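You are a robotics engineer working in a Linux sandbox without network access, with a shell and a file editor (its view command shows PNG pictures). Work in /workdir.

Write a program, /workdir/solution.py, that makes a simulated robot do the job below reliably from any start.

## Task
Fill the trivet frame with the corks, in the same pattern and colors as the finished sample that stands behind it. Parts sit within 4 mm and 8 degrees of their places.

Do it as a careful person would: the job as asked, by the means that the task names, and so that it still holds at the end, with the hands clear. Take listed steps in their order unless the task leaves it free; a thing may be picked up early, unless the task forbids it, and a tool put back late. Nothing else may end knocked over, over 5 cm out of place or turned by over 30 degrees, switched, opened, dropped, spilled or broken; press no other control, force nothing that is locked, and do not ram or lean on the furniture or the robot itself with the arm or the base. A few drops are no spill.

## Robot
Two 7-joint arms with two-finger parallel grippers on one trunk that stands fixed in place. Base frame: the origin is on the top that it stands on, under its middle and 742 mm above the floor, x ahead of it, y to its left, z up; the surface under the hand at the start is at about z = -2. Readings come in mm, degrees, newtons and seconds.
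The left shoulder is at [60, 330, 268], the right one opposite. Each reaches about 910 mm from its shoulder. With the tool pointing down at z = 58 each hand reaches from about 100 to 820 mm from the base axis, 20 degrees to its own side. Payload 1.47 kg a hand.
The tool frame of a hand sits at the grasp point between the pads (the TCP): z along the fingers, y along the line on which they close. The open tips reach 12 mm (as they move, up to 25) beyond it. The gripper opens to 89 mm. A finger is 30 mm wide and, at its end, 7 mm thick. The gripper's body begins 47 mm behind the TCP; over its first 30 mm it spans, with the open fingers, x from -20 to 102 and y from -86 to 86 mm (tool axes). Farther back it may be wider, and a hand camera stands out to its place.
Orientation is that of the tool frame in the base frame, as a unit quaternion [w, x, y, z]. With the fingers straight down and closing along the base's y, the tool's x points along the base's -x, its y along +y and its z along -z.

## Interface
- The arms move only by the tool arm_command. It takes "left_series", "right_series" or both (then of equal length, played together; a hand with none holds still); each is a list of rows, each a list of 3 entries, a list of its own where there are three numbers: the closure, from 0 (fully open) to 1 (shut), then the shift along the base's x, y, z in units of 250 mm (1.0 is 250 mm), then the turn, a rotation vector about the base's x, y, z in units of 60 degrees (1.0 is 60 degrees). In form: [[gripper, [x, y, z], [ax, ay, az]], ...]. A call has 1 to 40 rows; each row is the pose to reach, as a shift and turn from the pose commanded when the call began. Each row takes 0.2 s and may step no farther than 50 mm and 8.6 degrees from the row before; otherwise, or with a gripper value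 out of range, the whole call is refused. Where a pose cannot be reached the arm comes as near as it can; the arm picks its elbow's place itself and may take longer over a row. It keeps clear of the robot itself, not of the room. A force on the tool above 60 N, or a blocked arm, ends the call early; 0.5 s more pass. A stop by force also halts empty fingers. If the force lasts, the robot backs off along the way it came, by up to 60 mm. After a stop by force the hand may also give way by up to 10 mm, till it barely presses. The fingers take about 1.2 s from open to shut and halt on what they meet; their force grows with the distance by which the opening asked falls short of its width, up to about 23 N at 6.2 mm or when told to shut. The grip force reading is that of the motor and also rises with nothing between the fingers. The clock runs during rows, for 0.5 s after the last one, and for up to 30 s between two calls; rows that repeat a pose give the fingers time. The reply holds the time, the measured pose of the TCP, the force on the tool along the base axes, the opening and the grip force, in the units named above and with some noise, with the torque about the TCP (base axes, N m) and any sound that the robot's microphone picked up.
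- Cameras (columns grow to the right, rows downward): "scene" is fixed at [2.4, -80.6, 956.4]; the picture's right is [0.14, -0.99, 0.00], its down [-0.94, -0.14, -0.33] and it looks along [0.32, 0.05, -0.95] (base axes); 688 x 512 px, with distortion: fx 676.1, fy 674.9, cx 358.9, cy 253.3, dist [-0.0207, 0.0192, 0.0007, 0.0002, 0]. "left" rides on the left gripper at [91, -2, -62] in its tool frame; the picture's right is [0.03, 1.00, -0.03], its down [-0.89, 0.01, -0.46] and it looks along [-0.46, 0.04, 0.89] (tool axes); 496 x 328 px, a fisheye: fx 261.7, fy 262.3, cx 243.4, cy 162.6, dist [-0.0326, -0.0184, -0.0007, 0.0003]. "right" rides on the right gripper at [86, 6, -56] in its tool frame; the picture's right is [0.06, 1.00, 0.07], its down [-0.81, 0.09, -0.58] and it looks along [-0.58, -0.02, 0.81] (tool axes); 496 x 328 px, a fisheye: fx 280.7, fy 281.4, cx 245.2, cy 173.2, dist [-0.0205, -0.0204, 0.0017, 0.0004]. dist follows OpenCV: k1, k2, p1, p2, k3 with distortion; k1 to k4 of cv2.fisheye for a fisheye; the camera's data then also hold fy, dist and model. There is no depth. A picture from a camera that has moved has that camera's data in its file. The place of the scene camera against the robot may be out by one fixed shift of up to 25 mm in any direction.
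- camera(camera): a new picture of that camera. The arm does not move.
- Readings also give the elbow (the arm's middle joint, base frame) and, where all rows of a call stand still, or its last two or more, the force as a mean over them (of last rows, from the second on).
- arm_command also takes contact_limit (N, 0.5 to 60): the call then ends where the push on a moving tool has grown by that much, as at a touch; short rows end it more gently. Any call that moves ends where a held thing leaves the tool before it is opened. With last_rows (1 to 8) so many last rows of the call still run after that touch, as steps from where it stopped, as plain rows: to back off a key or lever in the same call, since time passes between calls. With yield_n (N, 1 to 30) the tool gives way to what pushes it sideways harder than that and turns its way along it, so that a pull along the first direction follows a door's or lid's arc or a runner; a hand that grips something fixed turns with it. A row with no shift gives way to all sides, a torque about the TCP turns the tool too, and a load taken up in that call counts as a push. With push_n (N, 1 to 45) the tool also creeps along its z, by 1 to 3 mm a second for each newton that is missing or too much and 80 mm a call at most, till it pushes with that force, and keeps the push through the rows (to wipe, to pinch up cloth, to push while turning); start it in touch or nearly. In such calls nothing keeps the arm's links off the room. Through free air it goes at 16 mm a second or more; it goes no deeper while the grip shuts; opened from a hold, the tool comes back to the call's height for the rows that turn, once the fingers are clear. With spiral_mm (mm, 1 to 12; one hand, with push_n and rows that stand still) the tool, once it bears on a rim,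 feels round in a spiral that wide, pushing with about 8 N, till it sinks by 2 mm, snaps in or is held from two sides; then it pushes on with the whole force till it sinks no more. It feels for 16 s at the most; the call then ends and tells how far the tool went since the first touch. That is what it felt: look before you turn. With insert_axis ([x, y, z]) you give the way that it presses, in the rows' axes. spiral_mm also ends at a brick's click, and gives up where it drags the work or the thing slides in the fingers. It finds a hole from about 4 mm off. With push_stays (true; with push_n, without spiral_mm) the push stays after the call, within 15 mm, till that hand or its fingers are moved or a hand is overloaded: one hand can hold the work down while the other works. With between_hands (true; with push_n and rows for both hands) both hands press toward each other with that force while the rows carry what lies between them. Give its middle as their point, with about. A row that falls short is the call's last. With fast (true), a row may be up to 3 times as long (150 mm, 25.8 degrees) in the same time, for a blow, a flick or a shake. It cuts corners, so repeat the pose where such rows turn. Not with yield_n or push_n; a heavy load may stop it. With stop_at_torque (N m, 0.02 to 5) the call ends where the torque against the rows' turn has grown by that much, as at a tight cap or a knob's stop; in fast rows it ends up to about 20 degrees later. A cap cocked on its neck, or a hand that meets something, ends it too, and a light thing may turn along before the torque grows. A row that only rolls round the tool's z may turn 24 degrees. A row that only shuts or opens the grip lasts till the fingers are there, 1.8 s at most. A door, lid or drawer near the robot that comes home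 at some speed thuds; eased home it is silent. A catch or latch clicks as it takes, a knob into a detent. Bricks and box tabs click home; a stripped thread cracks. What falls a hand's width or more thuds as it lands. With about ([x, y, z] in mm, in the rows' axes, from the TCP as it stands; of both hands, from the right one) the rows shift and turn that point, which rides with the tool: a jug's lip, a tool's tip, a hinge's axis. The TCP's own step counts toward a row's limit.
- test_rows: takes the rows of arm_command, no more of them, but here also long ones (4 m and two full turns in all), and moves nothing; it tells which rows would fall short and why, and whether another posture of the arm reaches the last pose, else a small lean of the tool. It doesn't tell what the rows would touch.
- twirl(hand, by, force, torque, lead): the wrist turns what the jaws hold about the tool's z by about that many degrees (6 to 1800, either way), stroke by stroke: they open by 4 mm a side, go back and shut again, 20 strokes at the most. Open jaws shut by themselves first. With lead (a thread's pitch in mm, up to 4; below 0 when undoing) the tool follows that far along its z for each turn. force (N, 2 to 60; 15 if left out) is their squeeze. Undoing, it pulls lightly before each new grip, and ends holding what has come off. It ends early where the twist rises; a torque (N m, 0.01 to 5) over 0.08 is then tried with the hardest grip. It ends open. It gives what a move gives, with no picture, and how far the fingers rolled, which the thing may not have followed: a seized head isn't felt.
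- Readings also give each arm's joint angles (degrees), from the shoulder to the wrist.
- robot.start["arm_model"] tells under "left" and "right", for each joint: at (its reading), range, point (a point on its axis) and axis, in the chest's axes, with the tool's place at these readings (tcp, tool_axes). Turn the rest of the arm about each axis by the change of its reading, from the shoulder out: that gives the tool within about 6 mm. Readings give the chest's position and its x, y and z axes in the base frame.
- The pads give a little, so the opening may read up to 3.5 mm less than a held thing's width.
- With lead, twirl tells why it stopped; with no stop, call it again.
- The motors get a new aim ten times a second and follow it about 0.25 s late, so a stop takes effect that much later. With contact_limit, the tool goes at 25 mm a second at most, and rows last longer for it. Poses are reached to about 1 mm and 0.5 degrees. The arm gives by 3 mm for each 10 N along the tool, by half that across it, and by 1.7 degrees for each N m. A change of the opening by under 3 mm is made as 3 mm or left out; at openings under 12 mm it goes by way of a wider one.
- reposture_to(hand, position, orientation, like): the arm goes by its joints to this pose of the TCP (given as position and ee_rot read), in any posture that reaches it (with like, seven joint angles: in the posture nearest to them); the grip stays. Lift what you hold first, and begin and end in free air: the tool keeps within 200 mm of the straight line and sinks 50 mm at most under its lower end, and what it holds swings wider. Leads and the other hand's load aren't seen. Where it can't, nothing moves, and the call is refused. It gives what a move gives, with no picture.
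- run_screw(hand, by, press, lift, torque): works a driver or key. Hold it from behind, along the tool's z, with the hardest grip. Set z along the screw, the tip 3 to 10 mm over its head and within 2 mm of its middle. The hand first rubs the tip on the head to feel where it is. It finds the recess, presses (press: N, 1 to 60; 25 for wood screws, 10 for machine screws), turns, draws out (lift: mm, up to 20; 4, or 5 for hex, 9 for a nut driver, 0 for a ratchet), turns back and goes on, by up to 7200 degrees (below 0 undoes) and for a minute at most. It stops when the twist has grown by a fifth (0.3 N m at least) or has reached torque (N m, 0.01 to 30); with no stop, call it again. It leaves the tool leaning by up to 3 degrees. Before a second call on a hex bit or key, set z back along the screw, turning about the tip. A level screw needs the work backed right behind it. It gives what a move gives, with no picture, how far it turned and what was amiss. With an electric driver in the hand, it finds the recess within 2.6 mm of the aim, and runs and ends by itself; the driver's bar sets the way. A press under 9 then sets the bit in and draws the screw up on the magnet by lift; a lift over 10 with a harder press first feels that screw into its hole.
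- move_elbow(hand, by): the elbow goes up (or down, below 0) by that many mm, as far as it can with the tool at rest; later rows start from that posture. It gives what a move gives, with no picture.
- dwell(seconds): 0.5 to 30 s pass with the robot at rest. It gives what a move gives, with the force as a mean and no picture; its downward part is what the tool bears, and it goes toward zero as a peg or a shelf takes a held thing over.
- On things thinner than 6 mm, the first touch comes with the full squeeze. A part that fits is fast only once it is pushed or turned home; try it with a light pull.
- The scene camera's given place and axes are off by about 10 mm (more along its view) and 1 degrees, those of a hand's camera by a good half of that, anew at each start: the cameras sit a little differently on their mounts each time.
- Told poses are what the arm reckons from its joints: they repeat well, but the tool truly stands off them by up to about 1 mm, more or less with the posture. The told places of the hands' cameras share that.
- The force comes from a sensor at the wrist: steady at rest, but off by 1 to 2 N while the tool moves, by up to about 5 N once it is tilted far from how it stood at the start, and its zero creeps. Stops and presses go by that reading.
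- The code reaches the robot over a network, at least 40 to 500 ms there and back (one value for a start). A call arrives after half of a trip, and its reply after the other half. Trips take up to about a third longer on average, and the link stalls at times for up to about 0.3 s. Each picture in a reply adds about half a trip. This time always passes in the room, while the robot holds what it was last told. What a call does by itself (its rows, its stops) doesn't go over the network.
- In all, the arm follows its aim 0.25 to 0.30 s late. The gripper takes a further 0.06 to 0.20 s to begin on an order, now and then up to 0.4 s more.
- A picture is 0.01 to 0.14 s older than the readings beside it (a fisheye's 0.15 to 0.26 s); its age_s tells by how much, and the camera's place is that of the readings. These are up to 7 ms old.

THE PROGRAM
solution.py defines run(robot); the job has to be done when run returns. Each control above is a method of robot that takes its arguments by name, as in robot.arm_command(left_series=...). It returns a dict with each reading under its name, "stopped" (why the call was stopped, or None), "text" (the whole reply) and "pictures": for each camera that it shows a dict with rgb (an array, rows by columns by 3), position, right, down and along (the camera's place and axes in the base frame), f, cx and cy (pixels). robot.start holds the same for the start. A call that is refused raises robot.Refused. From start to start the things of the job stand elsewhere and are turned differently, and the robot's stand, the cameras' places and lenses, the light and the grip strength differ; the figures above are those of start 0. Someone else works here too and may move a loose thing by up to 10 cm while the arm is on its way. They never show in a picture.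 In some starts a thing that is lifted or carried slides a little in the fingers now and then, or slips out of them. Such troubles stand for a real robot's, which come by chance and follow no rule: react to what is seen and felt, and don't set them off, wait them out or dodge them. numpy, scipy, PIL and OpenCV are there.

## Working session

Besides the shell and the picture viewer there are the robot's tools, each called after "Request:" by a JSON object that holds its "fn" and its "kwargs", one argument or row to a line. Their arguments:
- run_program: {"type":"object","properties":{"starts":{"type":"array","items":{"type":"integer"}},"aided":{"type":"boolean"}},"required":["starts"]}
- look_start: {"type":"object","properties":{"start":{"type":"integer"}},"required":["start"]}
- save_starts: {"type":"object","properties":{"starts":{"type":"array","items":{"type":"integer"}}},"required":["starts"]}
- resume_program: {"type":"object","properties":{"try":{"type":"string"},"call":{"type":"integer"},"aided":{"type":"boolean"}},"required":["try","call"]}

Start 0 reads:
t: 0.0
left_position: [462.9, 16.4, 329.3]
left_ee_rot: [0.001, 0.001, 1.0, 0.0]
left_contact_force: [0.0, 0.0, 0.0]
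left_ft_torque: [0.0, 0.0, 0.0]
left_width: 88.8
left_gripper_force: 0.1
left_joint angles: [27.0, 6.3, 11.7, 92.9, -1.4, 80.8, -141.2]
left_elbow: [129.1, 283.0, 554.0]
right_position: [410.4, -309.8, 339.7]
right_ee_rot: [0.0, 0.0, 1.0, 0.0]
right_contact_force: [0.0, 0.0, 0.0]
right_ft_torque: [0.0, 0.0, 0.0]
right_width: 88.8
right_gripper_force: 0.2
right_joint angles: [78.4, -48.0, -48.3, 119.9, -33.9, 95.4, -142.0]
right_elbow: [59.1, -527.9, 490.0]
chest position: [0.1, 0.1, 267.8]
chest axes: [[1.0, 0.0003, 0.0], [-0.0003, 1.0, 0.0], [0.0, 0.0, 1.0]]
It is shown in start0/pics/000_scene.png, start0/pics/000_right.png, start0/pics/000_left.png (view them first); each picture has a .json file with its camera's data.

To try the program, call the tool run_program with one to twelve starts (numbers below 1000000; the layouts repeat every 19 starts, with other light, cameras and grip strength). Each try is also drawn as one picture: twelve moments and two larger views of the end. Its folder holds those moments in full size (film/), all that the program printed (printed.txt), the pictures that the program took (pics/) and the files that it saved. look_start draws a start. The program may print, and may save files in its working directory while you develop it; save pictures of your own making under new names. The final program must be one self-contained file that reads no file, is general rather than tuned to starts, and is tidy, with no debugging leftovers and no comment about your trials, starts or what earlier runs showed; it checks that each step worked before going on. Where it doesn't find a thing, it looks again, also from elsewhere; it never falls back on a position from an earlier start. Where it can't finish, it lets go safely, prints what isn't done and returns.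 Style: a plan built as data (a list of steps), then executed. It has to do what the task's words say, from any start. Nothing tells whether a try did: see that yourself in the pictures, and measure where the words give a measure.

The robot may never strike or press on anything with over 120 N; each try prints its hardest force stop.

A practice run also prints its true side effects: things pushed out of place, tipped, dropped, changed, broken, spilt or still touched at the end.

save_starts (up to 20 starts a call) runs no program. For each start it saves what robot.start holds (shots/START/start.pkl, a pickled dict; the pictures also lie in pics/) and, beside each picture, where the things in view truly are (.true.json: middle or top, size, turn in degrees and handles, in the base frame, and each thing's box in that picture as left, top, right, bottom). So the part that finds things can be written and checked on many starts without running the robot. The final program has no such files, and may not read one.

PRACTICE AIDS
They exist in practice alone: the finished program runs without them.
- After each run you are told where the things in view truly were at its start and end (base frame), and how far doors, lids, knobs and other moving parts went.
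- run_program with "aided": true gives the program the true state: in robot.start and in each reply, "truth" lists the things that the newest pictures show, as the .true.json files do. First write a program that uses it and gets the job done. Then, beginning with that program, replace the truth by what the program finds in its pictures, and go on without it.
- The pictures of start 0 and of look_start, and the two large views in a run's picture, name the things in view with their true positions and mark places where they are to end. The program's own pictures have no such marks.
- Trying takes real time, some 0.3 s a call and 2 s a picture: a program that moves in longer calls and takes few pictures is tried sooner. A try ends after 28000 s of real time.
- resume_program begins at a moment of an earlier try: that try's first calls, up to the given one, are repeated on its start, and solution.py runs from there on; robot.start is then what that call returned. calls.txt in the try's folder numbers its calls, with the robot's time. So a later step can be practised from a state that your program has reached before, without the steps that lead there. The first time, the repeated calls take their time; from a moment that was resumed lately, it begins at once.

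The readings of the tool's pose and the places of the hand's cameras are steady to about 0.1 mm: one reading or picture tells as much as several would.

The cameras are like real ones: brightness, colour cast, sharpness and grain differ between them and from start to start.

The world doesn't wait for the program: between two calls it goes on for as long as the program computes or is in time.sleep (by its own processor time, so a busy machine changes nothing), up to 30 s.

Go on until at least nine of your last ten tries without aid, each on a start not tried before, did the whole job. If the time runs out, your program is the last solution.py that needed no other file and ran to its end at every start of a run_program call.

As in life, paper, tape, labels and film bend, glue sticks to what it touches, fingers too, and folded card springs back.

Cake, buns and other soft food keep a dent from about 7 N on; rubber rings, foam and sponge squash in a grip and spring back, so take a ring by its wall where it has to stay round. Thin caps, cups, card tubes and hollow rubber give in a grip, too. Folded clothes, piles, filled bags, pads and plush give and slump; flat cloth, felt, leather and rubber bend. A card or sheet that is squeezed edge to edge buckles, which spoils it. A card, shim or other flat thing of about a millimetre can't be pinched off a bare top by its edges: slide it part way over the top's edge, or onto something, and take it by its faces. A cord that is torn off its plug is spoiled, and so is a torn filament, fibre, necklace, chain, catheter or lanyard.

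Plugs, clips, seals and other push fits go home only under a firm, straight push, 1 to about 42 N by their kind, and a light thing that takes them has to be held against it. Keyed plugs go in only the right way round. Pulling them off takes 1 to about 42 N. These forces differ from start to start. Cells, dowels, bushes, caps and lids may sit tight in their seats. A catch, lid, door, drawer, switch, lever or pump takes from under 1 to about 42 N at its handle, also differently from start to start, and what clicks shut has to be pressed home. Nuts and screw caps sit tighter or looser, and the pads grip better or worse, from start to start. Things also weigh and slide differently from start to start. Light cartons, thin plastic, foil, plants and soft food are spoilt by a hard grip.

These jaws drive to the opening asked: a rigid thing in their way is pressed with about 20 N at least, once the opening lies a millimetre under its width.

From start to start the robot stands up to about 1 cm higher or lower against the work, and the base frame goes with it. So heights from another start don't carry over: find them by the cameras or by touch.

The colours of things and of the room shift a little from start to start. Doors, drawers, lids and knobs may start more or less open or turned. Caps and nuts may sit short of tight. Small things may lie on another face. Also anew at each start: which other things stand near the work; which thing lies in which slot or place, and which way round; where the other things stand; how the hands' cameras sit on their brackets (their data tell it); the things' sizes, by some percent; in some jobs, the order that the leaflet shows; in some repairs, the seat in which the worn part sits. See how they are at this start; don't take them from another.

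```bash
cd /workdir; ls -laR . | head -50; cat start0/pics/*.json; nproc; python3 -c "import cv2, scipy, numpy, sys; print(cv2.__version__, scipy.__version__, numpy.__version__, sys.version)"; pip list 2>/dev/null
```

```text
.:
total 16
drwxr-xr-x  4 agent agent 4096 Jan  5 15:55 .
drwxr-xr-x 22 root  root  4096 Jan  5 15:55 ..
drwxr-xr-x  2 agent agent 4096 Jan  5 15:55 pics
drwxr-xr-x  3 agent agent 4096 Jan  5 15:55 start0

./pics:
total 8
drwxr-xr-x 2 agent agent 4096 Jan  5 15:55 .
drwxr-xr-x 4 agent agent 4096 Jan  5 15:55 ..

./start0:
total 12
drwxr-xr-x 3 agent agent 4096 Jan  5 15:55 .
drwxr-xr-x 4 agent agent 4096 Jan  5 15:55 ..
drwxr-xr-x 2 agent agent 4096 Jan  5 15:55 pics

./start0/pics:
total 908
drwxr-xr-x 2 agent agent   4096 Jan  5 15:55 .
drwxr-xr-x 3 agent agent   4096 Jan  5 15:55 ..
-rw-r--r-- 1 agent agent    271 Jan  1  1970 000_left.json
-rw-r--r-- 1 agent agent 226826 Jan  1  1970 000_left.png
-rw-r--r-- 1 agent agent    275 Jan  1  1970 000_right.json
-rw-r--r-- 1 agent agent 249983 Jan  1  1970 000_right.png
-rw-r--r-- 1 agent agent    268 Jan  1  1970 000_scene.json
-rw-r--r-- 1 agent agent 424901 Jan  1  1970 000_scene.png
{"position": [372.2, 14.5, 389.8], "right": [-0.032, 0.9989, 0.0322], "down": [0.8859, 0.0134, 0.4636], "along": [0.4628, 0.0434, -0.8854], "f": 261.7, "cx": 243.4, "cy": 162.6, "fy": 262.3, "dist": [-0.0326, -0.0184, -0.0007, 0.0003], "model": "fisheye", "age_s": 0.185}{"position": [323.7, -304.2, 396.0], "right": [-0.0614, 0.9956, -0.0706], "down": [0.8113, 0.0911, 0.5775], "along": [0.5813, -0.0218, -0.8134], "f": 280.7, "cx": 245.2, "cy": 173.2, "fy": 281.4, "dist": [-0.0205, -0.0204, 0.0017, 0.0004], "model": "fisheye", "age_s": 0.235}{"position": [2.4, -80.6, 956.4], "right": [0.1428, -0.9898, 0.0], "down": [-0.936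, -0.135, -0.325], "along": [0.3216, 0.0464, -0.9457], "f": 676.1, "cx": 358.9, "cy": 253.3, "fy": 674.9, "dist": [-0.0207, 0.0192, 0.0007, 0.0002, 0], "model": "radial", "age_s": 0.041}2
4.12.0 1.16.1 2.3.5 3.13.15 (main, Aug  5 2026, 12:25:43) [GCC 15.3.0]
```

View /workdir/start0/pics/000_scene.png

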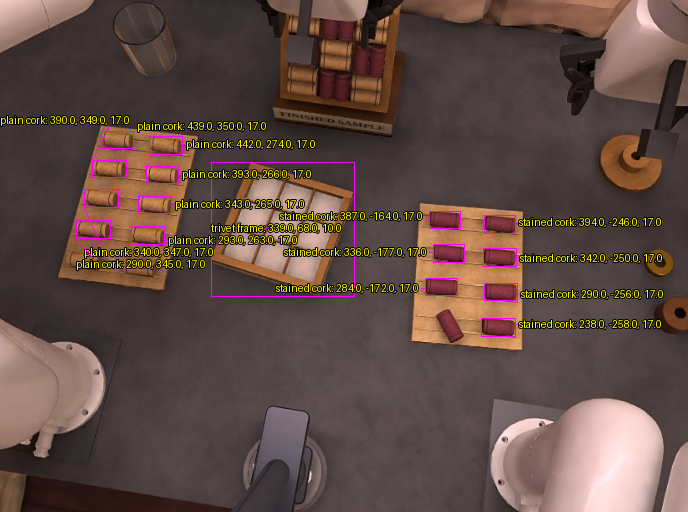

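View /workdir/start0/pics/000_right.png

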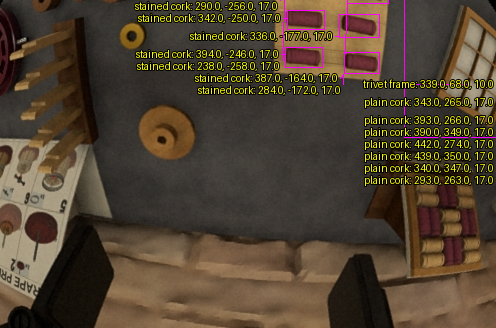

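View /workdir/start0/pics/000_left.png

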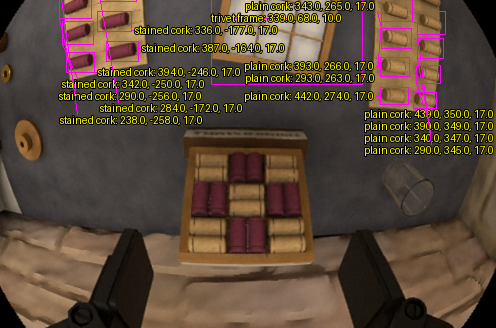

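Request:
{"fn": "save_starts", "kwargs": {
  "starts": [0,1,2,3,4,5,6,7,8,9,10,11,12,13,14,15,16,17,18]
}}

```text
shots/0: start.pkl, pics/000_scene.true.json, pics/000_right.true.json, pics/000_left.true.json
shots/1: start.pkl, pics/000_scene.true.json, pics/000_right.true.json, pics/000_left.true.json
shots/2: start.pkl, pics/000_scene.true.json, pics/000_right.true.json, pics/000_left.true.json
shots/3: start.pkl, pics/000_scene.true.json, pics/000_right.true.json, pics/000_left.true.json
shots/4: start.pkl, pics/000_scene.true.json, pics/000_right.true.json, pics/000_left.true.json
shots/5: start.pkl, pics/000_scene.true.json, pics/000_right.true.json, pics/000_left.true.json
shots/6: start.pkl, pics/000_scene.true.json, pics/000_right.true.json, pics/000_left.true.json
shots/7: start.pkl, pics/000_scene.true.json, pics/000_right.true.json, pics/000_left.true.json
shots/8: start.pkl, pics/000_scene.true.json, pics/000_right.true.json, pics/000_left.true.json
shots/9: start.pkl, pics/000_scene.true.json, pics/000_right.true.json, pics/000_left.true.json
shots/10: start.pkl, pics/000_scene.true.json, pics/000_right.true.json, pics/000_left.true.json
shots/11: start.pkl, pics/000_scene.true.json, pics/000_right.true.json, pics/000_left.true.json
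shots/12: start.pkl, pics/000_scene.true.json, pics/000_right.true.json, pics/000_left.true.json
shots/13: start.pkl, pics/000_scene.true.json, pics/000_right.true.json, pics/000_left.true.json
shots/14: start.pkl, pics/000_scene.true.json, pics/000_right.true.json, pics/000_left.true.json
shots/15: start.pkl, pics/000_scene.true.json, pics/000_right.true.json, pics/000_left.true.json
shots/16: start.pkl, pics/000_scene.true.json, pics/000_right.true.json, pics/000_left.true.json
shots/17: start.pkl, pics/000_scene.true.json, pics/000_right.true.json, pics/000_left.true.json
shots/18: start.pkl, pics/000_scene.true.json, pics/000_right.true.json, pics/000_left.true.json
```

```bash
cd /workdir; ls shots/0/pics; cat shots/0/pics/000_scene.true.json; echo; python3 -c "
import pickle
d=pickle.load(open('shots/0/start.pkl','rb'))
for k,v in d.items():
    if k!='pictures': print(k,':',v)
for c,p in d['pictures'].items(): print(c,{k:v for k,v in p.items() if k!='rgb'})
"
python3 -c "
from PIL import Image, ImageDraw
for n,r in enumerate([range(0,6),range(6,12),range(12,18)]):
    im=Image.new('RGB',(688*3,512*2))
    for k,s in enumerate(r):
        a=Image.open(f'shots/{s}/pics/000_scene.png').convert('RGB'); ImageDraw.Draw(a).text((5,5),str(s),fill=(0,255,0))
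        im.paste(a,(688*(k%3),512*(k//3)))
    im.save(f'/tmp/m{n}.png')
"
```

```text
000_left.json
000_left.png
000_left.true.json
000_right.json
000_right.png
000_right.true.json
000_scene.json
000_scene.png
000_scene.true.json
{"time_s": 0.0, "things": [{"name": "trivet frame", "centre": [339.0, 68.0, 10.0], "size": [164.0, 164.0, 24.0], "yaw": -99.0, "tilt": 0, "foot_top_z": [-2.0, 22.0], "box": [211, 162, 354, 296]}, {"name": "plain cork", "centre": [442.0, 274.0, 17.0], "size": [44.0, 21.0, 21.0], "yaw": 91.0, "tilt": 0, "foot_top_z": [6.0, 27.0], "box": [149, 136, 182, 154]}, {"name": "plain cork", "centre": [439.0, 350.0, 17.0], "size": [44.0, 21.0, 21.0], "yaw": 92.0, "tilt": 0, "foot_top_z": [6.0, 27.0], "box": [101, 131, 133, 148]}, {"name": "stained cork", "centre": [394.0, -246.0, 17.0], "size": [44.0, 21.0, 21.0], "yaw": 92.0, "tilt": 0, "foot_top_z": [6.0, 28.0], "box": [484, 215, 515, 233]}, {"name": "stained cork", "centre": [387.0, -164.0, 17.0], "size": [44.0, 21.0, 21.0], "yaw": 94.0, "tilt": 0, "foot_top_z": [6.0, 28.0], "box": [429, 211, 460, 228]}, {"name": "plain cork", "centre": [393.0, 266.0, 17.0], "size": [44.0, 21.0, 21.0], "yaw": 92.0, "tilt": 0, "foot_top_z": [6.0, 27.0], "box": [146, 166, 178, 183]}, {"name": "plain cork", "centre": [390.0, 349.0, 17.0], "size": [44.0, 21.0, 21.0], "yaw": 92.0, "tilt": 0, "foot_top_z": [6.0, 27.0], "box": [92, 160, 126, 177]}, {"name": "stained cork", "centre": [342.0, -250.0, 17.0], "size": [44.0, 21.0, 21.0], "yaw": 94.0, "tilt": 0, "foot_top_z": [6.0, 28.0], "box": [483, 248, 516, 266]}, {"name": "stained cork", "centre": [336.0, -177.0, 17.0], "size": [44.0, 21.0, 21.0], "yaw": 92.0, "tilt": 0, "foot_top_z": [6.0, 28.0], "box": [433, 244, 464, 262]}, {"name": "plain cork", "centre": [343.0, 265.0, 17.0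], "size": [44.0, 21.0, 21.0], "yaw": 92.0, "tilt": 0, "foot_top_z": [6.0, 27.0], "box": [138, 196, 171, 213]}, {"name": "plain cork", "centre": [340.0, 347.0, 17.0], "size": [44.0, 21.0, 21.0], "yaw": 92.0, "tilt": 0, "foot_top_z": [6.0, 27.0], "box": [84, 189, 118, 207]}, {"name": "stained cork", "centre": [290.0, -256.0, 17.0], "size": [44.0, 21.0, 21.0], "yaw": 96.0, "tilt": 0, "foot_top_z": [6.0, 28.0], "box": [484, 283, 517, 300]}, {"name": "stained cork", "centre": [284.0, -172.0, 17.0], "size": [44.0, 21.0, 21.0], "yaw": 94.0, "tilt": 0, "foot_top_z": [6.0, 28.0], "box": [425, 278, 457, 295]}, {"name": "plain cork", "centre": [293.0, 263.0, 17.0], "size": [44.0, 21.0, 21.0], "yaw": 92.0, "tilt": 0, "foot_top_z": [6.0, 27.0], "box": [131, 226, 164, 244]}, {"name": "plain cork", "centre": [290.0, 345.0, 17.0], "size": [44.0, 21.0, 21.0], "yaw": 92.0, "tilt": 0, "foot_top_z": [6.0, 27.0], "box": [76, 220, 110, 238]}, {"name": "stained cork", "centre": [238.0, -258.0, 17.0], "size": [44.0, 21.0, 21.0], "yaw": 93.0, "tilt": 0, "foot_top_z": [6.0, 28.0], "box": [481, 318, 515, 336]}]}
stopped : None
text : t: 0.0
left_position: [462.9, 16.4, 329.3]
left_ee_rot: [0.001, 0.001, 1.0, 0.0]
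left_contact_force: [0.0, 0.0, 0.0]
left_ft_torque: [0.0, 0.0, 0.0]
left_width: 88.8
left_gripper_force: 0.1
left_joint angles: [27.0, 6.3, 11.7, 92.9, -1.4, 80.8, -141.2]
left_elbow: [129.1, 283.0, 554.0]
right_position: [410.4, -309.8, 339.7]
right_ee_rot: [0.0, 0.0, 1.0, 0.0]
right_contact_force: [0.0, 0.0, 0.0]
right_ft_torque: [0.0, 0.0, 0.0]
right_width: 88.8
right_gripper_force: 0.2
right_joint angles: [78.4, -48.0, -48.3, 119.9, -33.9, 95.4, -142.0]
right_elbow: [59.1, -527.9, 490.0]
chest position: [0.1, 0.1, 267.8]
chest axes: [[1.0, 0.0003, 0.0], [-0.0003, 1.0, 0.0], [0.0, 0.0, 1.0]]
t : 0.0
left_position : [462.9, 16.4, 329.3]
left_ee_rot : [0.001, 0.001, 1.0, 0.0]
left_contact_force : [0.0, 0.0, 0.0]
left_ft_torque : [0.0, 0.0, 0.0]
left_width : 88.8
left_gripper_force : 0.1
left_joint angles : [27.0, 6.3, 11.7, 92.9, -1.4, 80.8, -141.2]
left_elbow : [129.1, 283.0, 554.0]
right_position : [410.4, -309.8, 339.7]
right_ee_rot : [0.0, 0.0, 1.0, 0.0]
right_contact_force : [0.0, 0.0, 0.0]
right_ft_torque : [0.0, 0.0, 0.0]
right_width : 88.8
right_gripper_force : 0.2
right_joint angles : [78.4, -48.0, -48.3, 119.9, -33.9, 95.4, -142.0]
right_elbow : [59.1, -527.9, 490.0]
chest position : [0.1, 0.1, 267.8]
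chest axes : [[1.0, 0.0003, 0.0], [-0.0003, 1.0, 0.0], [0.0, 0.0, 1.0]]
arm_model : {'left': {'at': [27.04, 6.29, 11.72, 92.94, -1.36, 80.82, -141.16], 'range': [[-175.0, 175.0], [-116.0, 118.0], [-175.0, 175.0], [-3.0, 181.0], [-175.0, 175.0], [-95.0, 178.0], [-175.0, 175.0]], 'point': [[60.0, 330.0, 0.0], [60.0, 330.0, 0.0], [88.6, 315.4, 291.3], [129.3, 282.7, 285.6], [403.1, 64.0, 308.0], [403.1, 64.0, 308.0], [462.4, 16.3, 211.1]], 'axis': [[0.0, 0.0, -1.0], [0.4546, 0.8907, 0.0], [-0.0976, 0.0498, -0.994], [0.625, 0.7803, -0.0223], [-0.7685, 0.62, 0.1581], [0.628, 0.7782, 0.0011], [-0.0018, 0.0, 1.0]], 'slides': [False, False, False, False, False, False, False], 'tcp': [462.7, 16.3, 61.3], 'tool_axes': [[-1.0, 0.0012, -0.0018], [0.0012, 1.0, 0.0], [0.0018, 0.0, -1.0]]}, 'right': {'at': [78.42, -48.04, -48.29, 119.95, -33.91, 95.41, -142.05], 'range': [[-175.0, 175.0], [-116.0, 118.0], [-175.0, 175.0], [-3.0, 181.0], [-175.0, 175.0], [-95.0, 178.0], [-175.0, 175.0]], 'point': [[60.0, -330.0, 0.0], [60.0, -330.0, 0.0], [16.3, -543.5, 195.9], [59.4, -528.4, 221.9], [350.1, -356.8, 318.5], [350.1, -356.8, 318.5], [410.2, -310.1, 221.5]], 'axis': [[0.0, 0.0, 1.0], [-0.9797, 0.2007, 0.0], [-0.1492, -0.7285, 0.6686], [-0.5517, 0.6225, 0.5551], [0.7855, 0.6115, 0.095], [-0.6143, 0.7891, -0.0003], [0.0007, 0.0002, -1.0]], 'slides': [False, False, False, False, False, False, False], 'tcp': [410.3, -310.1, 71.7], 'tool_axes': [[-1.0, 0.0009, -0.0007], [0.0009, 1.0, 0.0002], [0.0007, 0.0002, -1.0]]}}
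scene {'position': array([  2.4, -80.6, 956.4]), 'right': array([ 0.1428, -0.9898,  0.    ]), 'down': array([-0.936, -0.135, -0.325]), 'along': array([ 0.3216,  0.0464, -0.9457]), 'f': 676.1, 'cx': 358.9, 'cy': 253.3, 'fy': 674.9, 'dist': array([-0.0207,  0.0192,  0.0007,  0.0002,  0.    ]), 'model': 'radial', 'age_s': 0.041}
right {'position': array([ 323.7, -304.2,  396. ]), 'right': array([-0.0614,  0.9956, -0.0706]), 'down': array([0.8113, 0.0911, 0.5775]), 'along': array([ 0.5813, -0.0218, -0.8134]), 'f': 280.7, 'cx': 245.2, 'cy': 173.2, 'fy': 281.4, 'dist': array([-0.0205, -0.0204,  0.0017,  0.0004]), 'model': 'fisheye', 'age_s': 0.235}
left {'position': array([372.2,  14.5, 389.8]), 'right': array([-0.032 ,  0.9989,  0.0322]), 'down': array([0.8859, 0.0134, 0.4636]), 'along': array([ 0.4628,  0.0434, -0.8854]), 'f': 261.7, 'cx': 243.4, 'cy': 162.6, 'fy': 262.3, 'dist': array([-0.0326, -0.0184, -0.0007,  0.0003]), 'model': 'fisheye', 'age_s': 0.185}
```

View /tmp/m0.png

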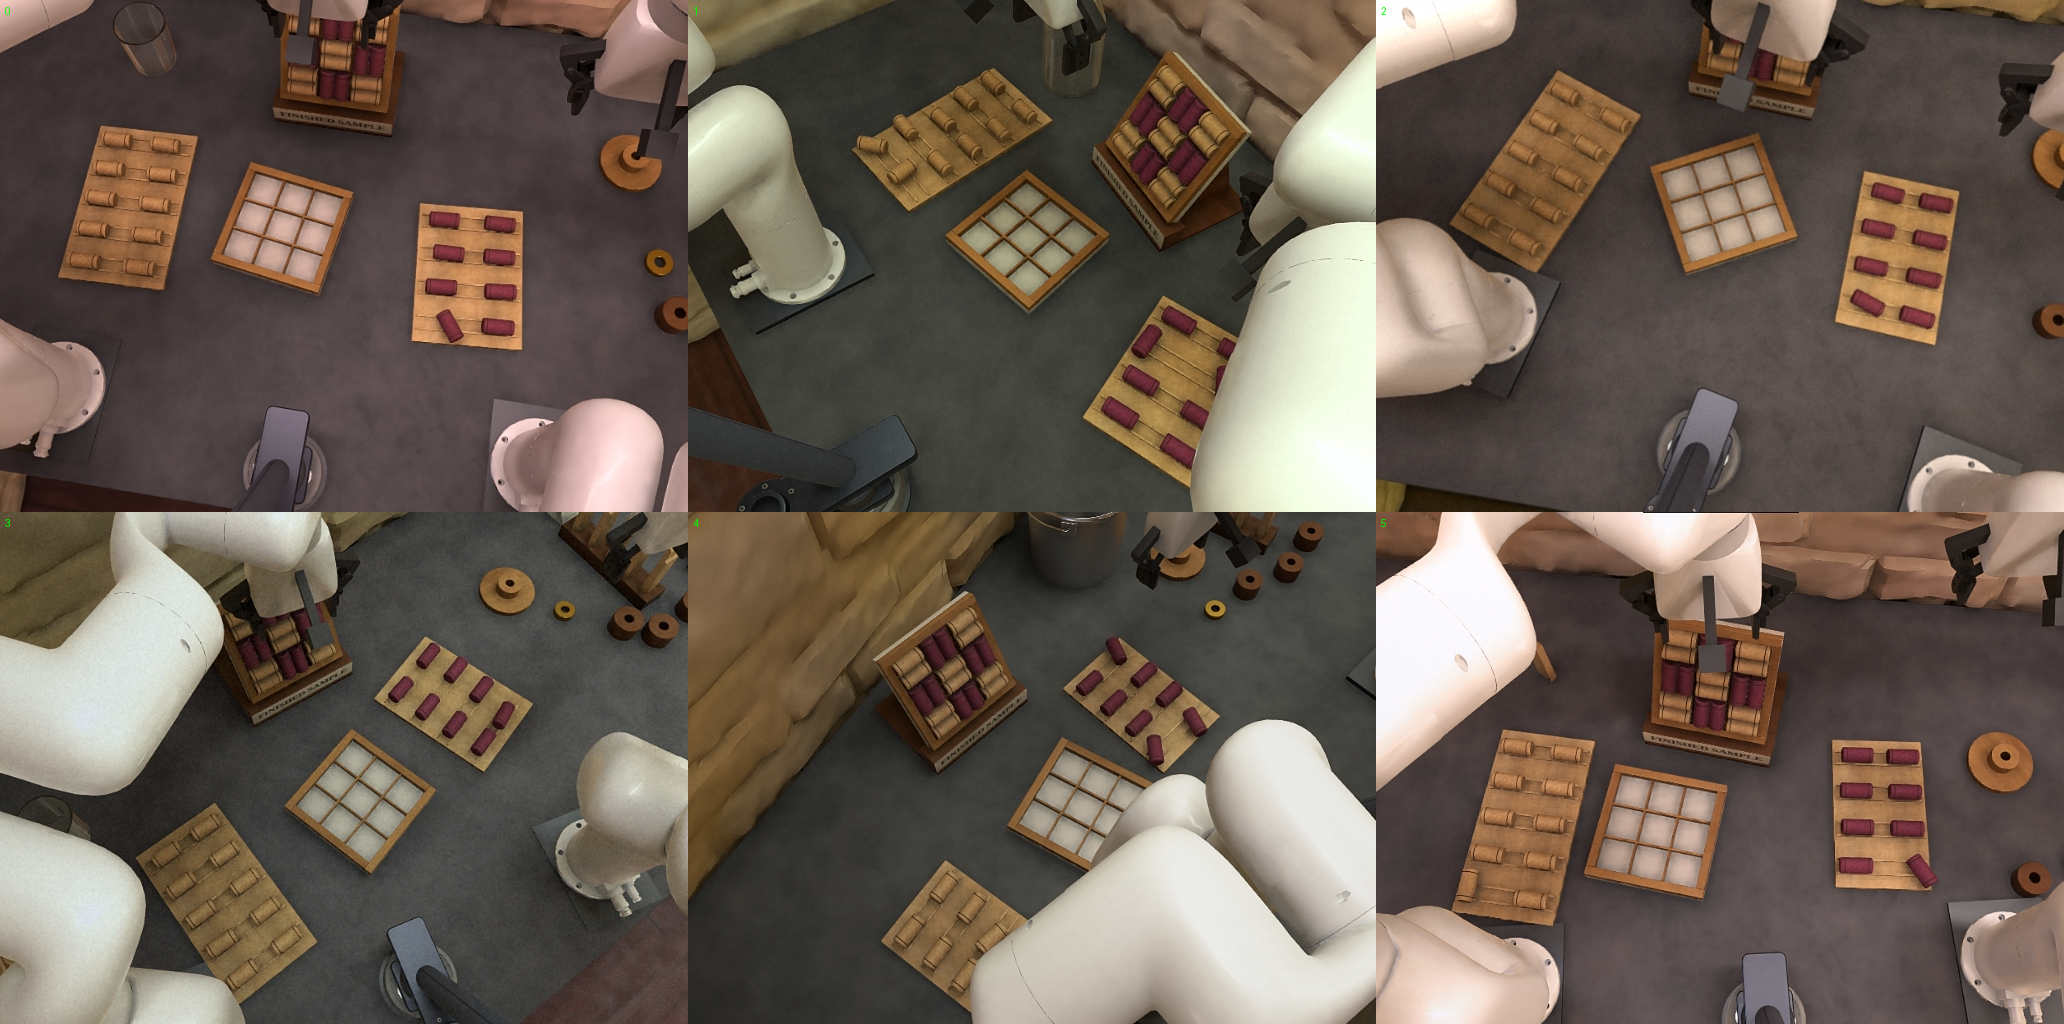

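View /tmp/m1.png

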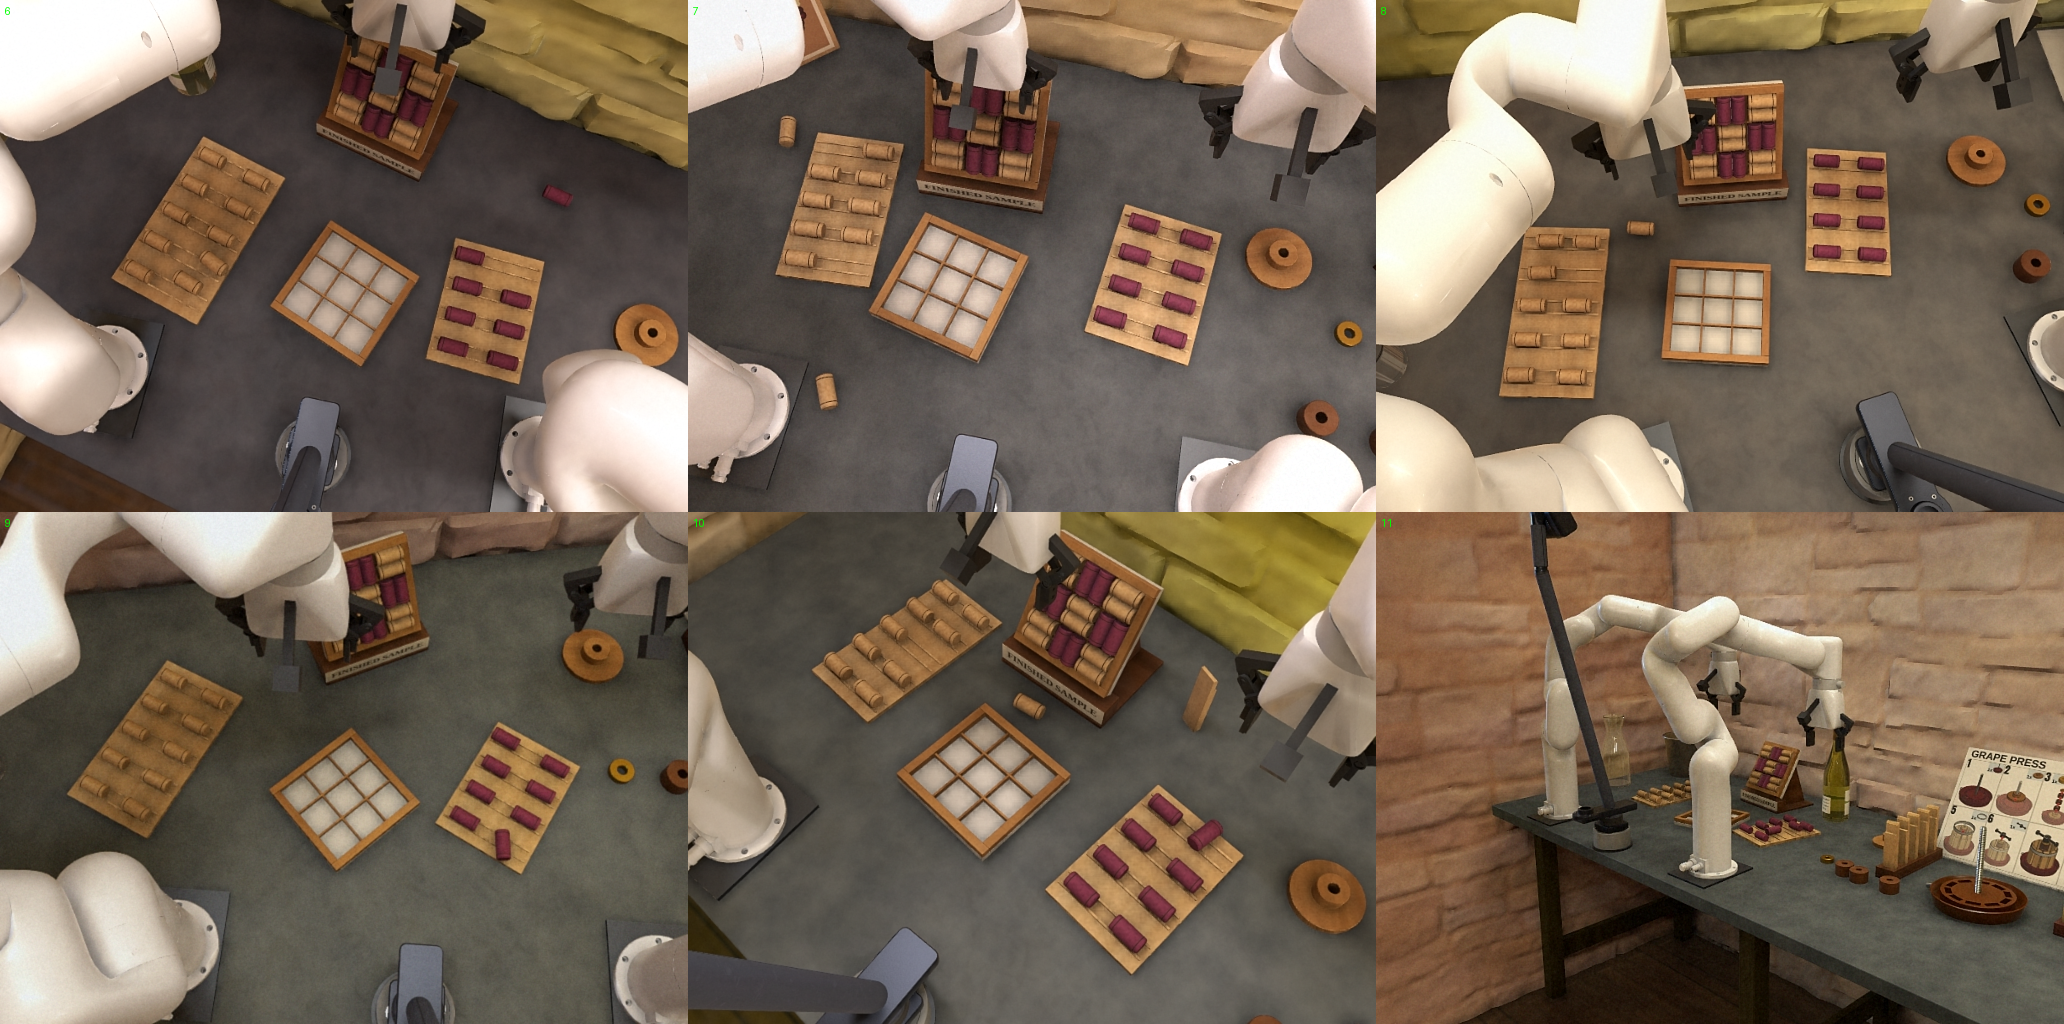

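View /tmp/m2.png

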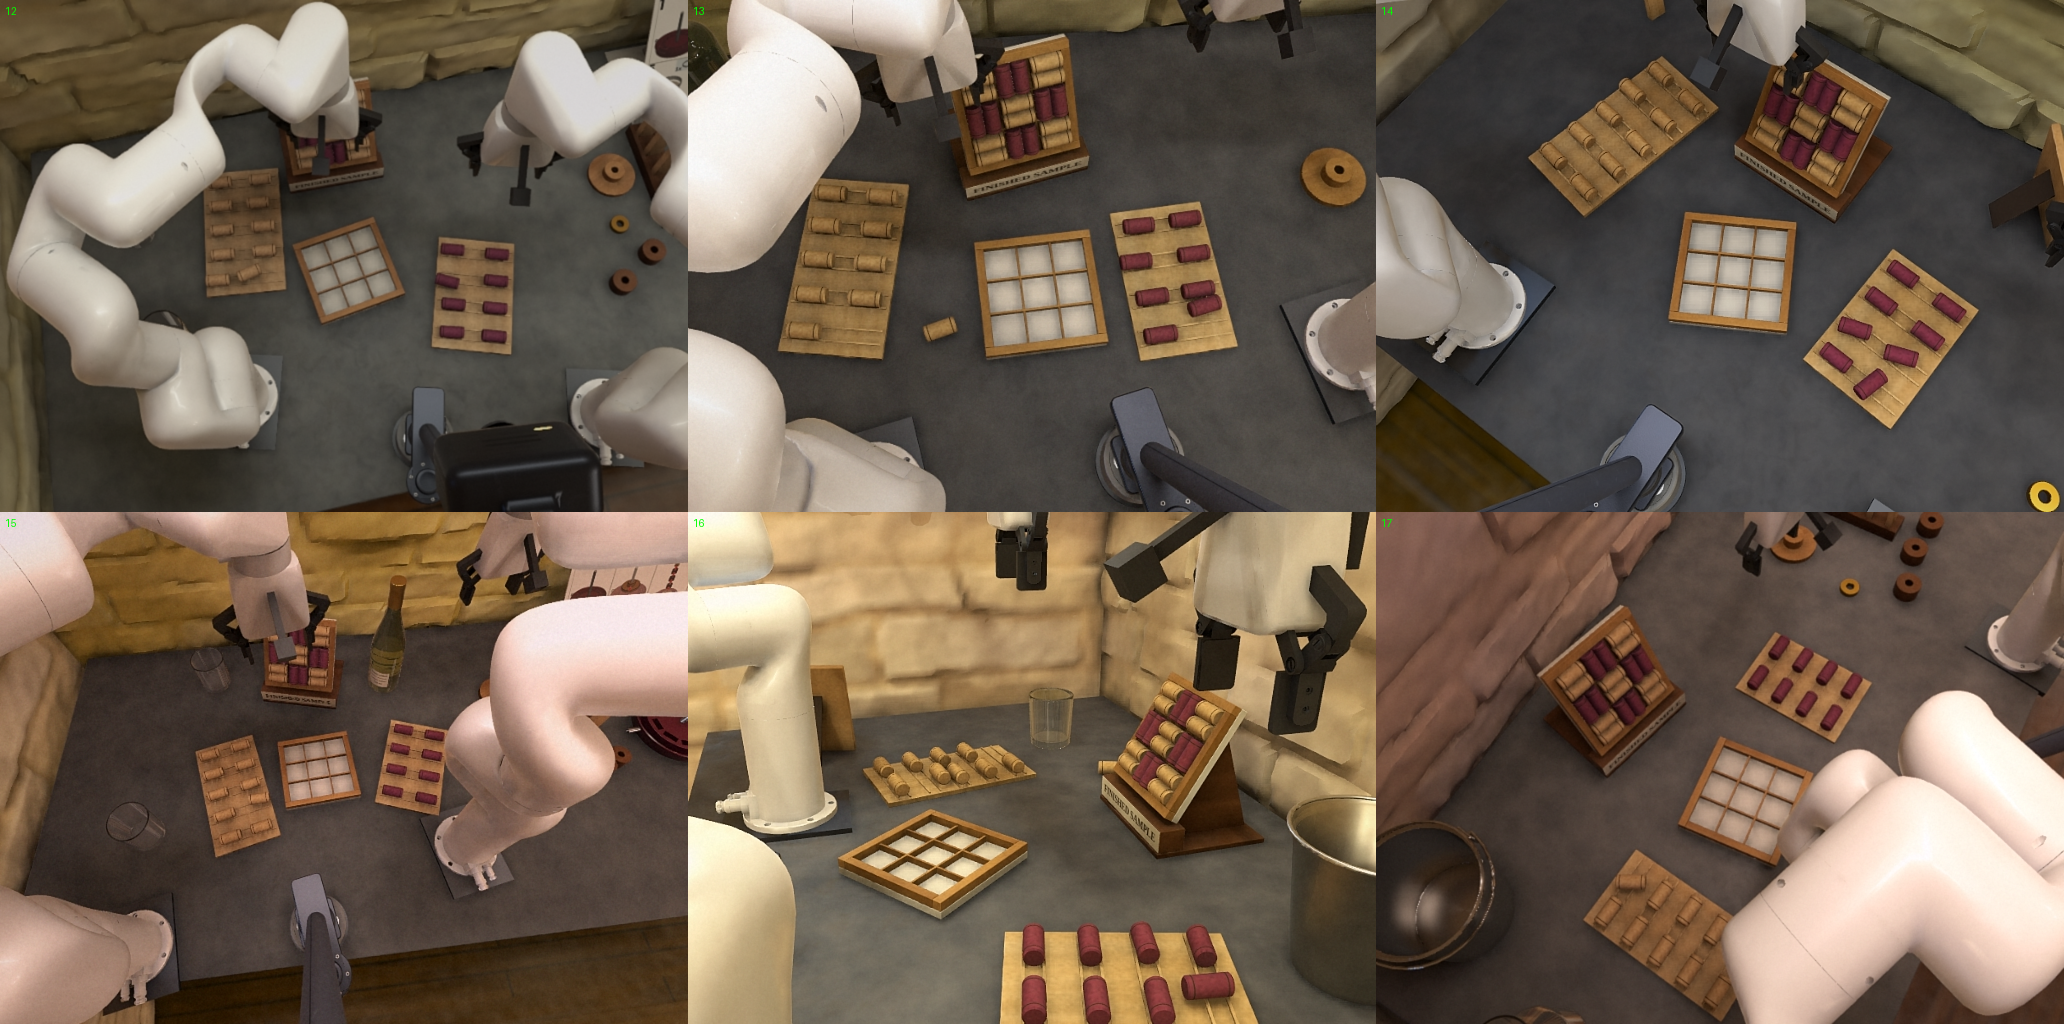

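```bash
cd /workdir; python3 -c "
import json,pickle
for s in range(19):
    T={}
    for c in ['scene','left','right']:
        for t in json.load(open(f'shots/{s}/pics/000_{c}.true.json'))['things']:
            T[(t['name'],tuple(t.get('centre',t.get('top'))))]=t
    d=pickle.load(open(f'shots/{s}/start.pkl','rb'))
    print('==',s,len(T),d['left_position'],d['right_position'],d['left_ee_rot'],d['right_ee_rot'],d['pictures']['scene']['position'], d['pictures']['scene']['rgb'].shape,d['pictures']['left']['rgb'].shape)
    import numpy as np
    for t in T.values():
        if 'cork' not in t['name']: print('   ',{k:v for k,v in t.items() if k!='box'})
    for n in ['plain cork','stained cork']:
        a=np.array([t['centre'] for t in T.values() if t['name']==n]); 
        print('   ',n,len(a),a.min(0),a.max(0),set(tuple(t['size']) for t in T.values() if t['name']==n),set(t['tilt'] for t in T.values() if t['name']==n))
"
```

```text
== 0 16 [462.9, 16.4, 329.3] [410.4, -309.8, 339.7] [0.001, 0.001, 1.0, 0.0] [0.0, 0.0, 1.0, 0.0] [  2.4 -80.6 956.4] (512, 688, 3) (328, 496, 3)
    {'name': 'trivet frame', 'centre': [339.0, 68.0, 10.0], 'size': [164.0, 164.0, 24.0], 'yaw': -99.0, 'tilt': 0, 'foot_top_z': [-2.0, 22.0]}
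    plain cork 8 [290. 263.  17.] [442. 350.  17.] {(44.0, 21.0, 21.0)} {0}
    stained cork 7 [ 238. -258.   17.] [ 394. -164.   17.] {(44.0, 21.0, 21.0)} {0}
== 1 16 [400.7, 230.3, 329.5] [447.5, -116.7, 264.4] [-0.001, 0.001, 1.0, -0.001] [-0.001, 0.0, 1.0, 0.0] [  61.  -258.8  851.1] (512, 688, 3) (328, 496, 3)
    {'name': 'trivet frame', 'centre': [351.0, 196.0, 5.0], 'size': [166.0, 166.0, 24.0], 'yaw': -77.0, 'tilt': 0, 'foot_top_z': [-7.0, 17.0]}
    plain cork 8 [297. 380.  12.] [475. 482.  12.] {(44.0, 22.0, 22.0)} {0, 1}
    stained cork 7 [ 341. -160.   12.] [482. -24.  15.] {(44.0, 22.0, 22.0)} {0}
== 2 16 [384.7, 73.8, 340.6] [409.4, -215.4, 326.4] [0.0, 0.0, 1.0, 0.0] [0.0, 0.001, 1.0, 0.0] [ 3.520e+01 -9.000e-01  9.412e+02] (512, 688, 3) (328, 496, 3)
    {'name': 'trivet frame', 'centre': [331.0, 94.0, 2.0], 'size': [165.0, 165.0, 24.0], 'yaw': -50.0, 'tilt': 0, 'foot_top_z': [-9.0, 14.0]}
    plain cork 8 [228. 289.  10.] [405. 400.  10.] {(44.0, 21.0, 21.0)} {0}
    stained cork 7 [ 273. -211.    9.] [ 439. -119.    9.] {(44.0, 21.0, 21.0)} {0}
== 3 16 [462.9, -2.2, 285.3] [350.8, -432.8, 324.4] [0.001, 0.0, 1.0, 0.0] [0.0, -0.001, 1.0, 0.0] [ -0.  121.2 940.3] (512, 688, 3) (328, 496, 3)
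    {'name': 'trivet frame', 'centre': [282.0, -29.0, 11.0], 'size': [171.0, 171.0, 25.0], 'yaw': 119.0, 'tilt': 0, 'foot_top_z': [-2.0, 23.0]}
    plain cork 8 [154. 170.  17.] [330. 280.  17.] {(45.0, 22.0, 22.0)} {0}
    stained cork 7 [ 327. -306.   17.] [ 479. -168.   18.] {(45.0, 22.0, 22.0)} {0, 3}
== 4 16 [131.0, 724.1, 243.5] [390.3, -30.1, 277.9] [0.0, 0.0, 1.0, -0.001] [0.0, 0.0, 1.0, 0.0] [ 49.7 531.9 985.5] (512, 688, 3) (328, 496, 3)
    {'name': 'trivet frame', 'centre': [282.0, 225.0, 4.0], 'size': [173.0, 173.0, 25.0], 'yaw': -74.0, 'tilt': 0, 'foot_top_z': [-9.0, 16.0]}
    plain cork 8 [171. 435.  10.] [337. 539.  12.] {(46.0, 23.0, 23.0)} {0, 13}
    stained cork 7 [259. -19.  10.] [441.  59.  13.] {(46.0, 23.0, 23.0)} {0}
== 5 16 [389.2, 44.4, 331.4] [413.6, -275.4, 340.6] [0.0, 0.0, 1.0, 0.0] [0.0, 0.001, 1.0, 0.0] [-47.9  41.  960. ] (512, 688, 3) (328, 496, 3)
    {'name': 'trivet frame', 'centre': [263.0, 133.0, 7.0], 'size': [168.0, 168.0, 24.0], 'yaw': -105.0, 'tilt': 0, 'foot_top_z': [-5.0, 19.0]}
    plain cork 8 [226. 265.  15.] [403. 371.  15.] {(45.0, 22.0, 22.0)} {0}
    stained cork 7 [ 183. -231.   14.] [ 362. -151.   17.] {(45.0, 22.0, 22.0)} {0}
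== 6 16 [462.4, -12.0, 341.6] [418.9, -480.5, 243.3] [-0.001, 0.001, 1.0, 0.001] [0.001, 0.001, 1.0, -0.001] [   7.6  -50.7 1010.9] (512, 688, 3) (328, 496, 3)
    {'name': 'trivet frame', 'centre': [244.0, 3.0, 5.0], 'size': [165.0, 165.0, 24.0], 'yaw': -112.0, 'tilt': 0, 'foot_top_z': [-7.0, 17.0]}
    plain cork 8 [247. 182.  12.] [418. 306.  14.] {(44.0, 22.0, 22.0)} {0}
    stained cork 7 [ 189. -300.    4.] [ 472. -175.   12.] {(44.0, 22.0, 22.0)} {0, 100}
== 7 16 [458.1, 68.7, 259.1] [388.4, -251.3, 347.2] [0.0, -0.002, 1.0, 0.001] [0.0, -0.001, 1.0, -0.001] [-24.4 -88.  975.8] (512, 688, 3) (328, 496, 3)
    {'name': 'trivet frame', 'centre': [287.0, 94.0, 9.0], 'size': [172.0, 172.0, 25.0], 'yaw': 166.0, 'tilt': 0, 'foot_top_z': [-4.0, 21.0]}
    plain cork 8 [331. 248.   8.] [490. 409.  16.] {(46.0, 22.0, 22.0)} {0}
    stained cork 7 [ 271. -251.   15.] [ 439. -156.   15.] {(46.0, 22.0, 22.0)} {0}
== 8 16 [420.5, 194.6, 246.3] [360.9, -152.4, 343.2] [0.001, -0.001, 1.0, 0.0] [0.0, 0.001, 1.0, 0.0] [-29.6 238.6 932.9] (512, 688, 3) (328, 496, 3)
    {'name': 'trivet frame', 'centre': [274.0, 149.0, 7.0], 'size': [156.0, 156.0, 23.0], 'yaw': -110.0, 'tilt': 0, 'foot_top_z': [-4.0, 19.0]}
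    plain cork 8 [292. 225.   6.] [463. 432.  14.] {(42.0, 20.0, 20.0)} {0, 1}
    stained cork 7 [ 290. -170.   14.] [470. -63.  14.] {(42.0, 20.0, 20.0)} {0}
== 9 16 [357.7, 158.9, 316.7] [448.8, -211.9, 272.9] [0.0, 0.001, 1.0, 0.0] [0.0, 0.0, 1.0, 0.0] [-42.7  60.7 930.6] (512, 688, 3) (328, 496, 3)
    {'name': 'trivet frame', 'centre': [290.0, 115.0, 6.0], 'size': [158.0, 158.0, 23.0], 'yaw': -46.0, 'tilt': 0, 'foot_top_z': [-5.0, 18.0]}
    plain cork 8 [296. 334.  13.] [469. 466.  13.] {(42.0, 21.0, 21.0)} {0}
    stained cork 7 [ 233. -198.   13.] [403. -86.  15.] {(42.0, 21.0, 21.0)} {0}
== 10 16 [433.1, 164.4, 260.8] [416.1, -202.6, 280.6] [0.001, 0.0, 1.0, 0.0] [0.0, 0.0, 1.0, 0.0] [ -53.2 -219.2  845.4] (512, 688, 3) (328, 496, 3)
    {'name': 'trivet frame', 'centre': [312.0, 114.0, 6.0], 'size': [170.0, 170.0, 25.0], 'yaw': -96.0, 'tilt': 0, 'foot_top_z': [-7.0, 18.0]}
    plain cork 8 [366. 140.   5.] [537. 401.  13.] {(45.0, 22.0, 22.0)} {0}
    stained cork 7 [ 252. -179.   13.] [426. -95.  16.] {(45.0, 22.0, 22.0)} {0}
== 11 16 [462.4, 21.4, 312.8] [430.3, -387.8, 268.4] [0.0, 0.0, 1.0, 0.0] [0.002, 0.001, 1.0, 0.001] [-1084.6 -1517.    663.3] (512, 688, 3) (328, 496, 3)
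    {'name': 'trivet frame', 'centre': [327.0, -58.0, 7.0], 'size': [163.0, 163.0, 24.0], 'yaw': -80.0, 'tilt': 0, 'foot_top_z': [-4.0, 19.0]}
    plain cork 8 [375. 187.  15.] [529. 272.  18.] {(43.0, 21.0, 21.0)} {0}
    stained cork 7 [ 297. -320.   15.] [ 465. -224.   18.] {(43.0, 21.0, 21.0)} {0, 90}
== 12 16 [424.1, 185.4, 312.4] [379.0, -96.0, 330.4] [0.0, 0.0, 1.0, 0.0] [0.0, -0.001, 1.0, -0.001] [-142.8  111.5 1301. ] (512, 688, 3) (328, 496, 3)
    {'name': 'trivet frame', 'centre': [312.0, 150.0, 9.0], 'size': [169.0, 169.0, 25.0], 'yaw': -67.0, 'tilt': 0, 'foot_top_z': [-3.0, 21.0]}
    plain cork 8 [332. 316.  16.] [498. 417.  16.] {(45.0, 22.0, 22.0)} {0}
    stained cork 7 [ 192. -138.   16.] [362. -41.  19.] {(45.0, 22.0, 22.0)} {0}
== 13 16 [444.2, 129.4, 235.8] [406.0, -223.5, 290.0] [0.0, 0.0, 1.0, 0.0] [0.0, 0.001, 1.0, 0.0] [-30.  152.5 929.6] (512, 688, 3) (328, 496, 3)
    {'name': 'trivet frame', 'centre': [253.0, 55.0, 3.0], 'size': [165.0, 165.0, 24.0], 'yaw': -100.0, 'tilt': 0, 'foot_top_z': [-9.0, 15.0]}
    plain cork 8 [314. 231.  10.] [486. 358.  10.] {(44.0, 22.0, 22.0)} {0}
    stained cork 7 [ 168. -180.    9.] [308. -89.   9.] {(44.0, 22.0, 22.0)} {0, 80, 45}
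== 14 16 [448.6, 113.5, 286.0] [423.5, -325.2, 269.9] [0.0, 0.0, 1.0, 0.0] [0.0, 0.0, 1.0, -0.001] [  15.7 -156.1  947.5] (512, 688, 3) (328, 496, 3)
    {'name': 'trivet frame', 'centre': [299.0, 56.0, 2.0], 'size': [167.0, 167.0, 24.0], 'yaw': -63.0, 'tilt': 0, 'foot_top_z': [-10.0, 14.0]}
    plain cork 8 [341. 273.  10.] [518. 383.  10.] {(44.0, 22.0, 22.0)} {0}
    stained cork 7 [ 262. -228.    9.] [ 426. -133.   11.] {(44.0, 22.0, 22.0)} {0, 12, 5}
== 15 16 [387.4, -55.8, 328.6] [445.1, -472.4, 294.3] [-0.001, -0.001, 1.0, 0.0] [0.0, -0.002, 1.0, 0.0] [-78.8 -24.  755.1] (512, 688, 3) (328, 496, 3)
    {'name': 'trivet frame', 'centre': [316.0, -84.0, 5.0], 'size': [167.0, 167.0, 24.0], 'yaw': -96.0, 'tilt': 0, 'foot_top_z': [-7.0, 17.0]}
    plain cork 8 [266.  59.  11.] [427. 150.  14.] {(44.0, 22.0, 22.0)} {0}
    stained cork 7 [ 176. -374.   12.] [ 356. -255.   12.] {(44.0, 22.0, 22.0)} {0}
== 16 16 [351.3, 172.8, 342.5] [416.2, -201.8, 307.0] [0.0, 0.0, 1.0, 0.0] [-0.001, 0.0, 1.0, 0.0] [ 135.6 -624.1  437. ] (512, 688, 3) (328, 496, 3)
    {'name': 'trivet frame', 'centre': [237.0, 147.0, 5.0], 'size': [165.0, 165.0, 24.0], 'yaw': -140.0, 'tilt': 0, 'foot_top_z': [-7.0, 17.0]}
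    plain cork 8 [245. 365.   4.] [559. 472.  12.] {(44.0, 21.0, 21.0)} {0, 58}
    stained cork 7 [ 284. -165.   12.] [467. -73.  15.] {(44.0, 21.0, 21.0)} {0}
== 17 16 [132.7, 723.9, 313.7] [461.6, -34.7, 244.0] [0.001, 0.0, 1.0, 0.0] [0.0, 0.001, 1.0, 0.0] [ 80.2 553.3 988.4] (512, 688, 3) (328, 496, 3)
    {'name': 'trivet frame', 'centre': [279.0, 251.0, 8.0], 'size': [176.0, 176.0, 26.0], 'yaw': -75.0, 'tilt': 0, 'foot_top_z': [-5.0, 21.0]}
    plain cork 8 [179. 452.  15.] [339. 536.  18.] {(47.0, 23.0, 23.0)} {0}
    stained cork 7 [261. -45.  14.] [415.  47.  14.] {(47.0, 23.0, 23.0)} {0}
== 18 16 [386.0, 254.8, 339.7] [389.0, -46.0, 280.8] [0.001, 0.001, 1.0, 0.0] [0.0, 0.0, 1.0, 0.0] [-19.3 177.1 973.7] (512, 688, 3) (328, 496, 3)
    {'name': 'trivet frame', 'centre': [267.0, 220.0, 6.0], 'size': [174.0, 174.0, 25.0], 'yaw': -79.0, 'tilt': 0, 'foot_top_z': [-7.0, 18.0]}
    plain cork 8 [230. 436.  12.] [407. 523.  15.] {(46.0, 23.0, 23.0)} {0}
    stained cork 7 [190. -93.  13.] [357.   3.  13.] {(46.0, 23.0, 23.0)} {0}
```

Request:
{"fn": "look_start", "kwargs": {
  "start": 9
}}

```text
t: 0.0
left_position: [357.7, 158.9, 316.7]
left_ee_rot: [0.0, 0.001, 1.0, 0.0]
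left_contact_force: [0.0, 0.0, 0.0]
left_ft_torque: [0.0, 0.0, 0.0]
left_width: 88.8
left_gripper_force: 0.1
left_joint angles: [57.5, -28.9, -21.6, 127.4, -10.4, 80.0, -139.8]
left_elbow: [23.0, 424.0, 548.0]
right_position: [448.8, -211.9, 272.9]
right_ee_rot: [0.0, 0.0, 1.0, 0.0]
right_contact_force: [0.0, 0.0, 0.0]
right_ft_torque: [0.0, 0.0, 0.0]
right_width: 88.8
right_gripper_force: 0.0
right_joint angles: [93.4, -35.6, -61.4, 121.9, -31.4, 78.9, -136.0]
right_elbow: [115.0, -477.0, 520.9]
chest position: [-0.0, -0.2, 267.9]
chest axes: [[1.0, -0.0002, 0.0], [0.0002, 1.0, 0.0], [0.0, 0.0, 1.0]]
pictures: runs/002_start9/pics/000_scene.png, runs/002_start9/pics/000_right.png, runs/002_start9/pics/000_left.png
```

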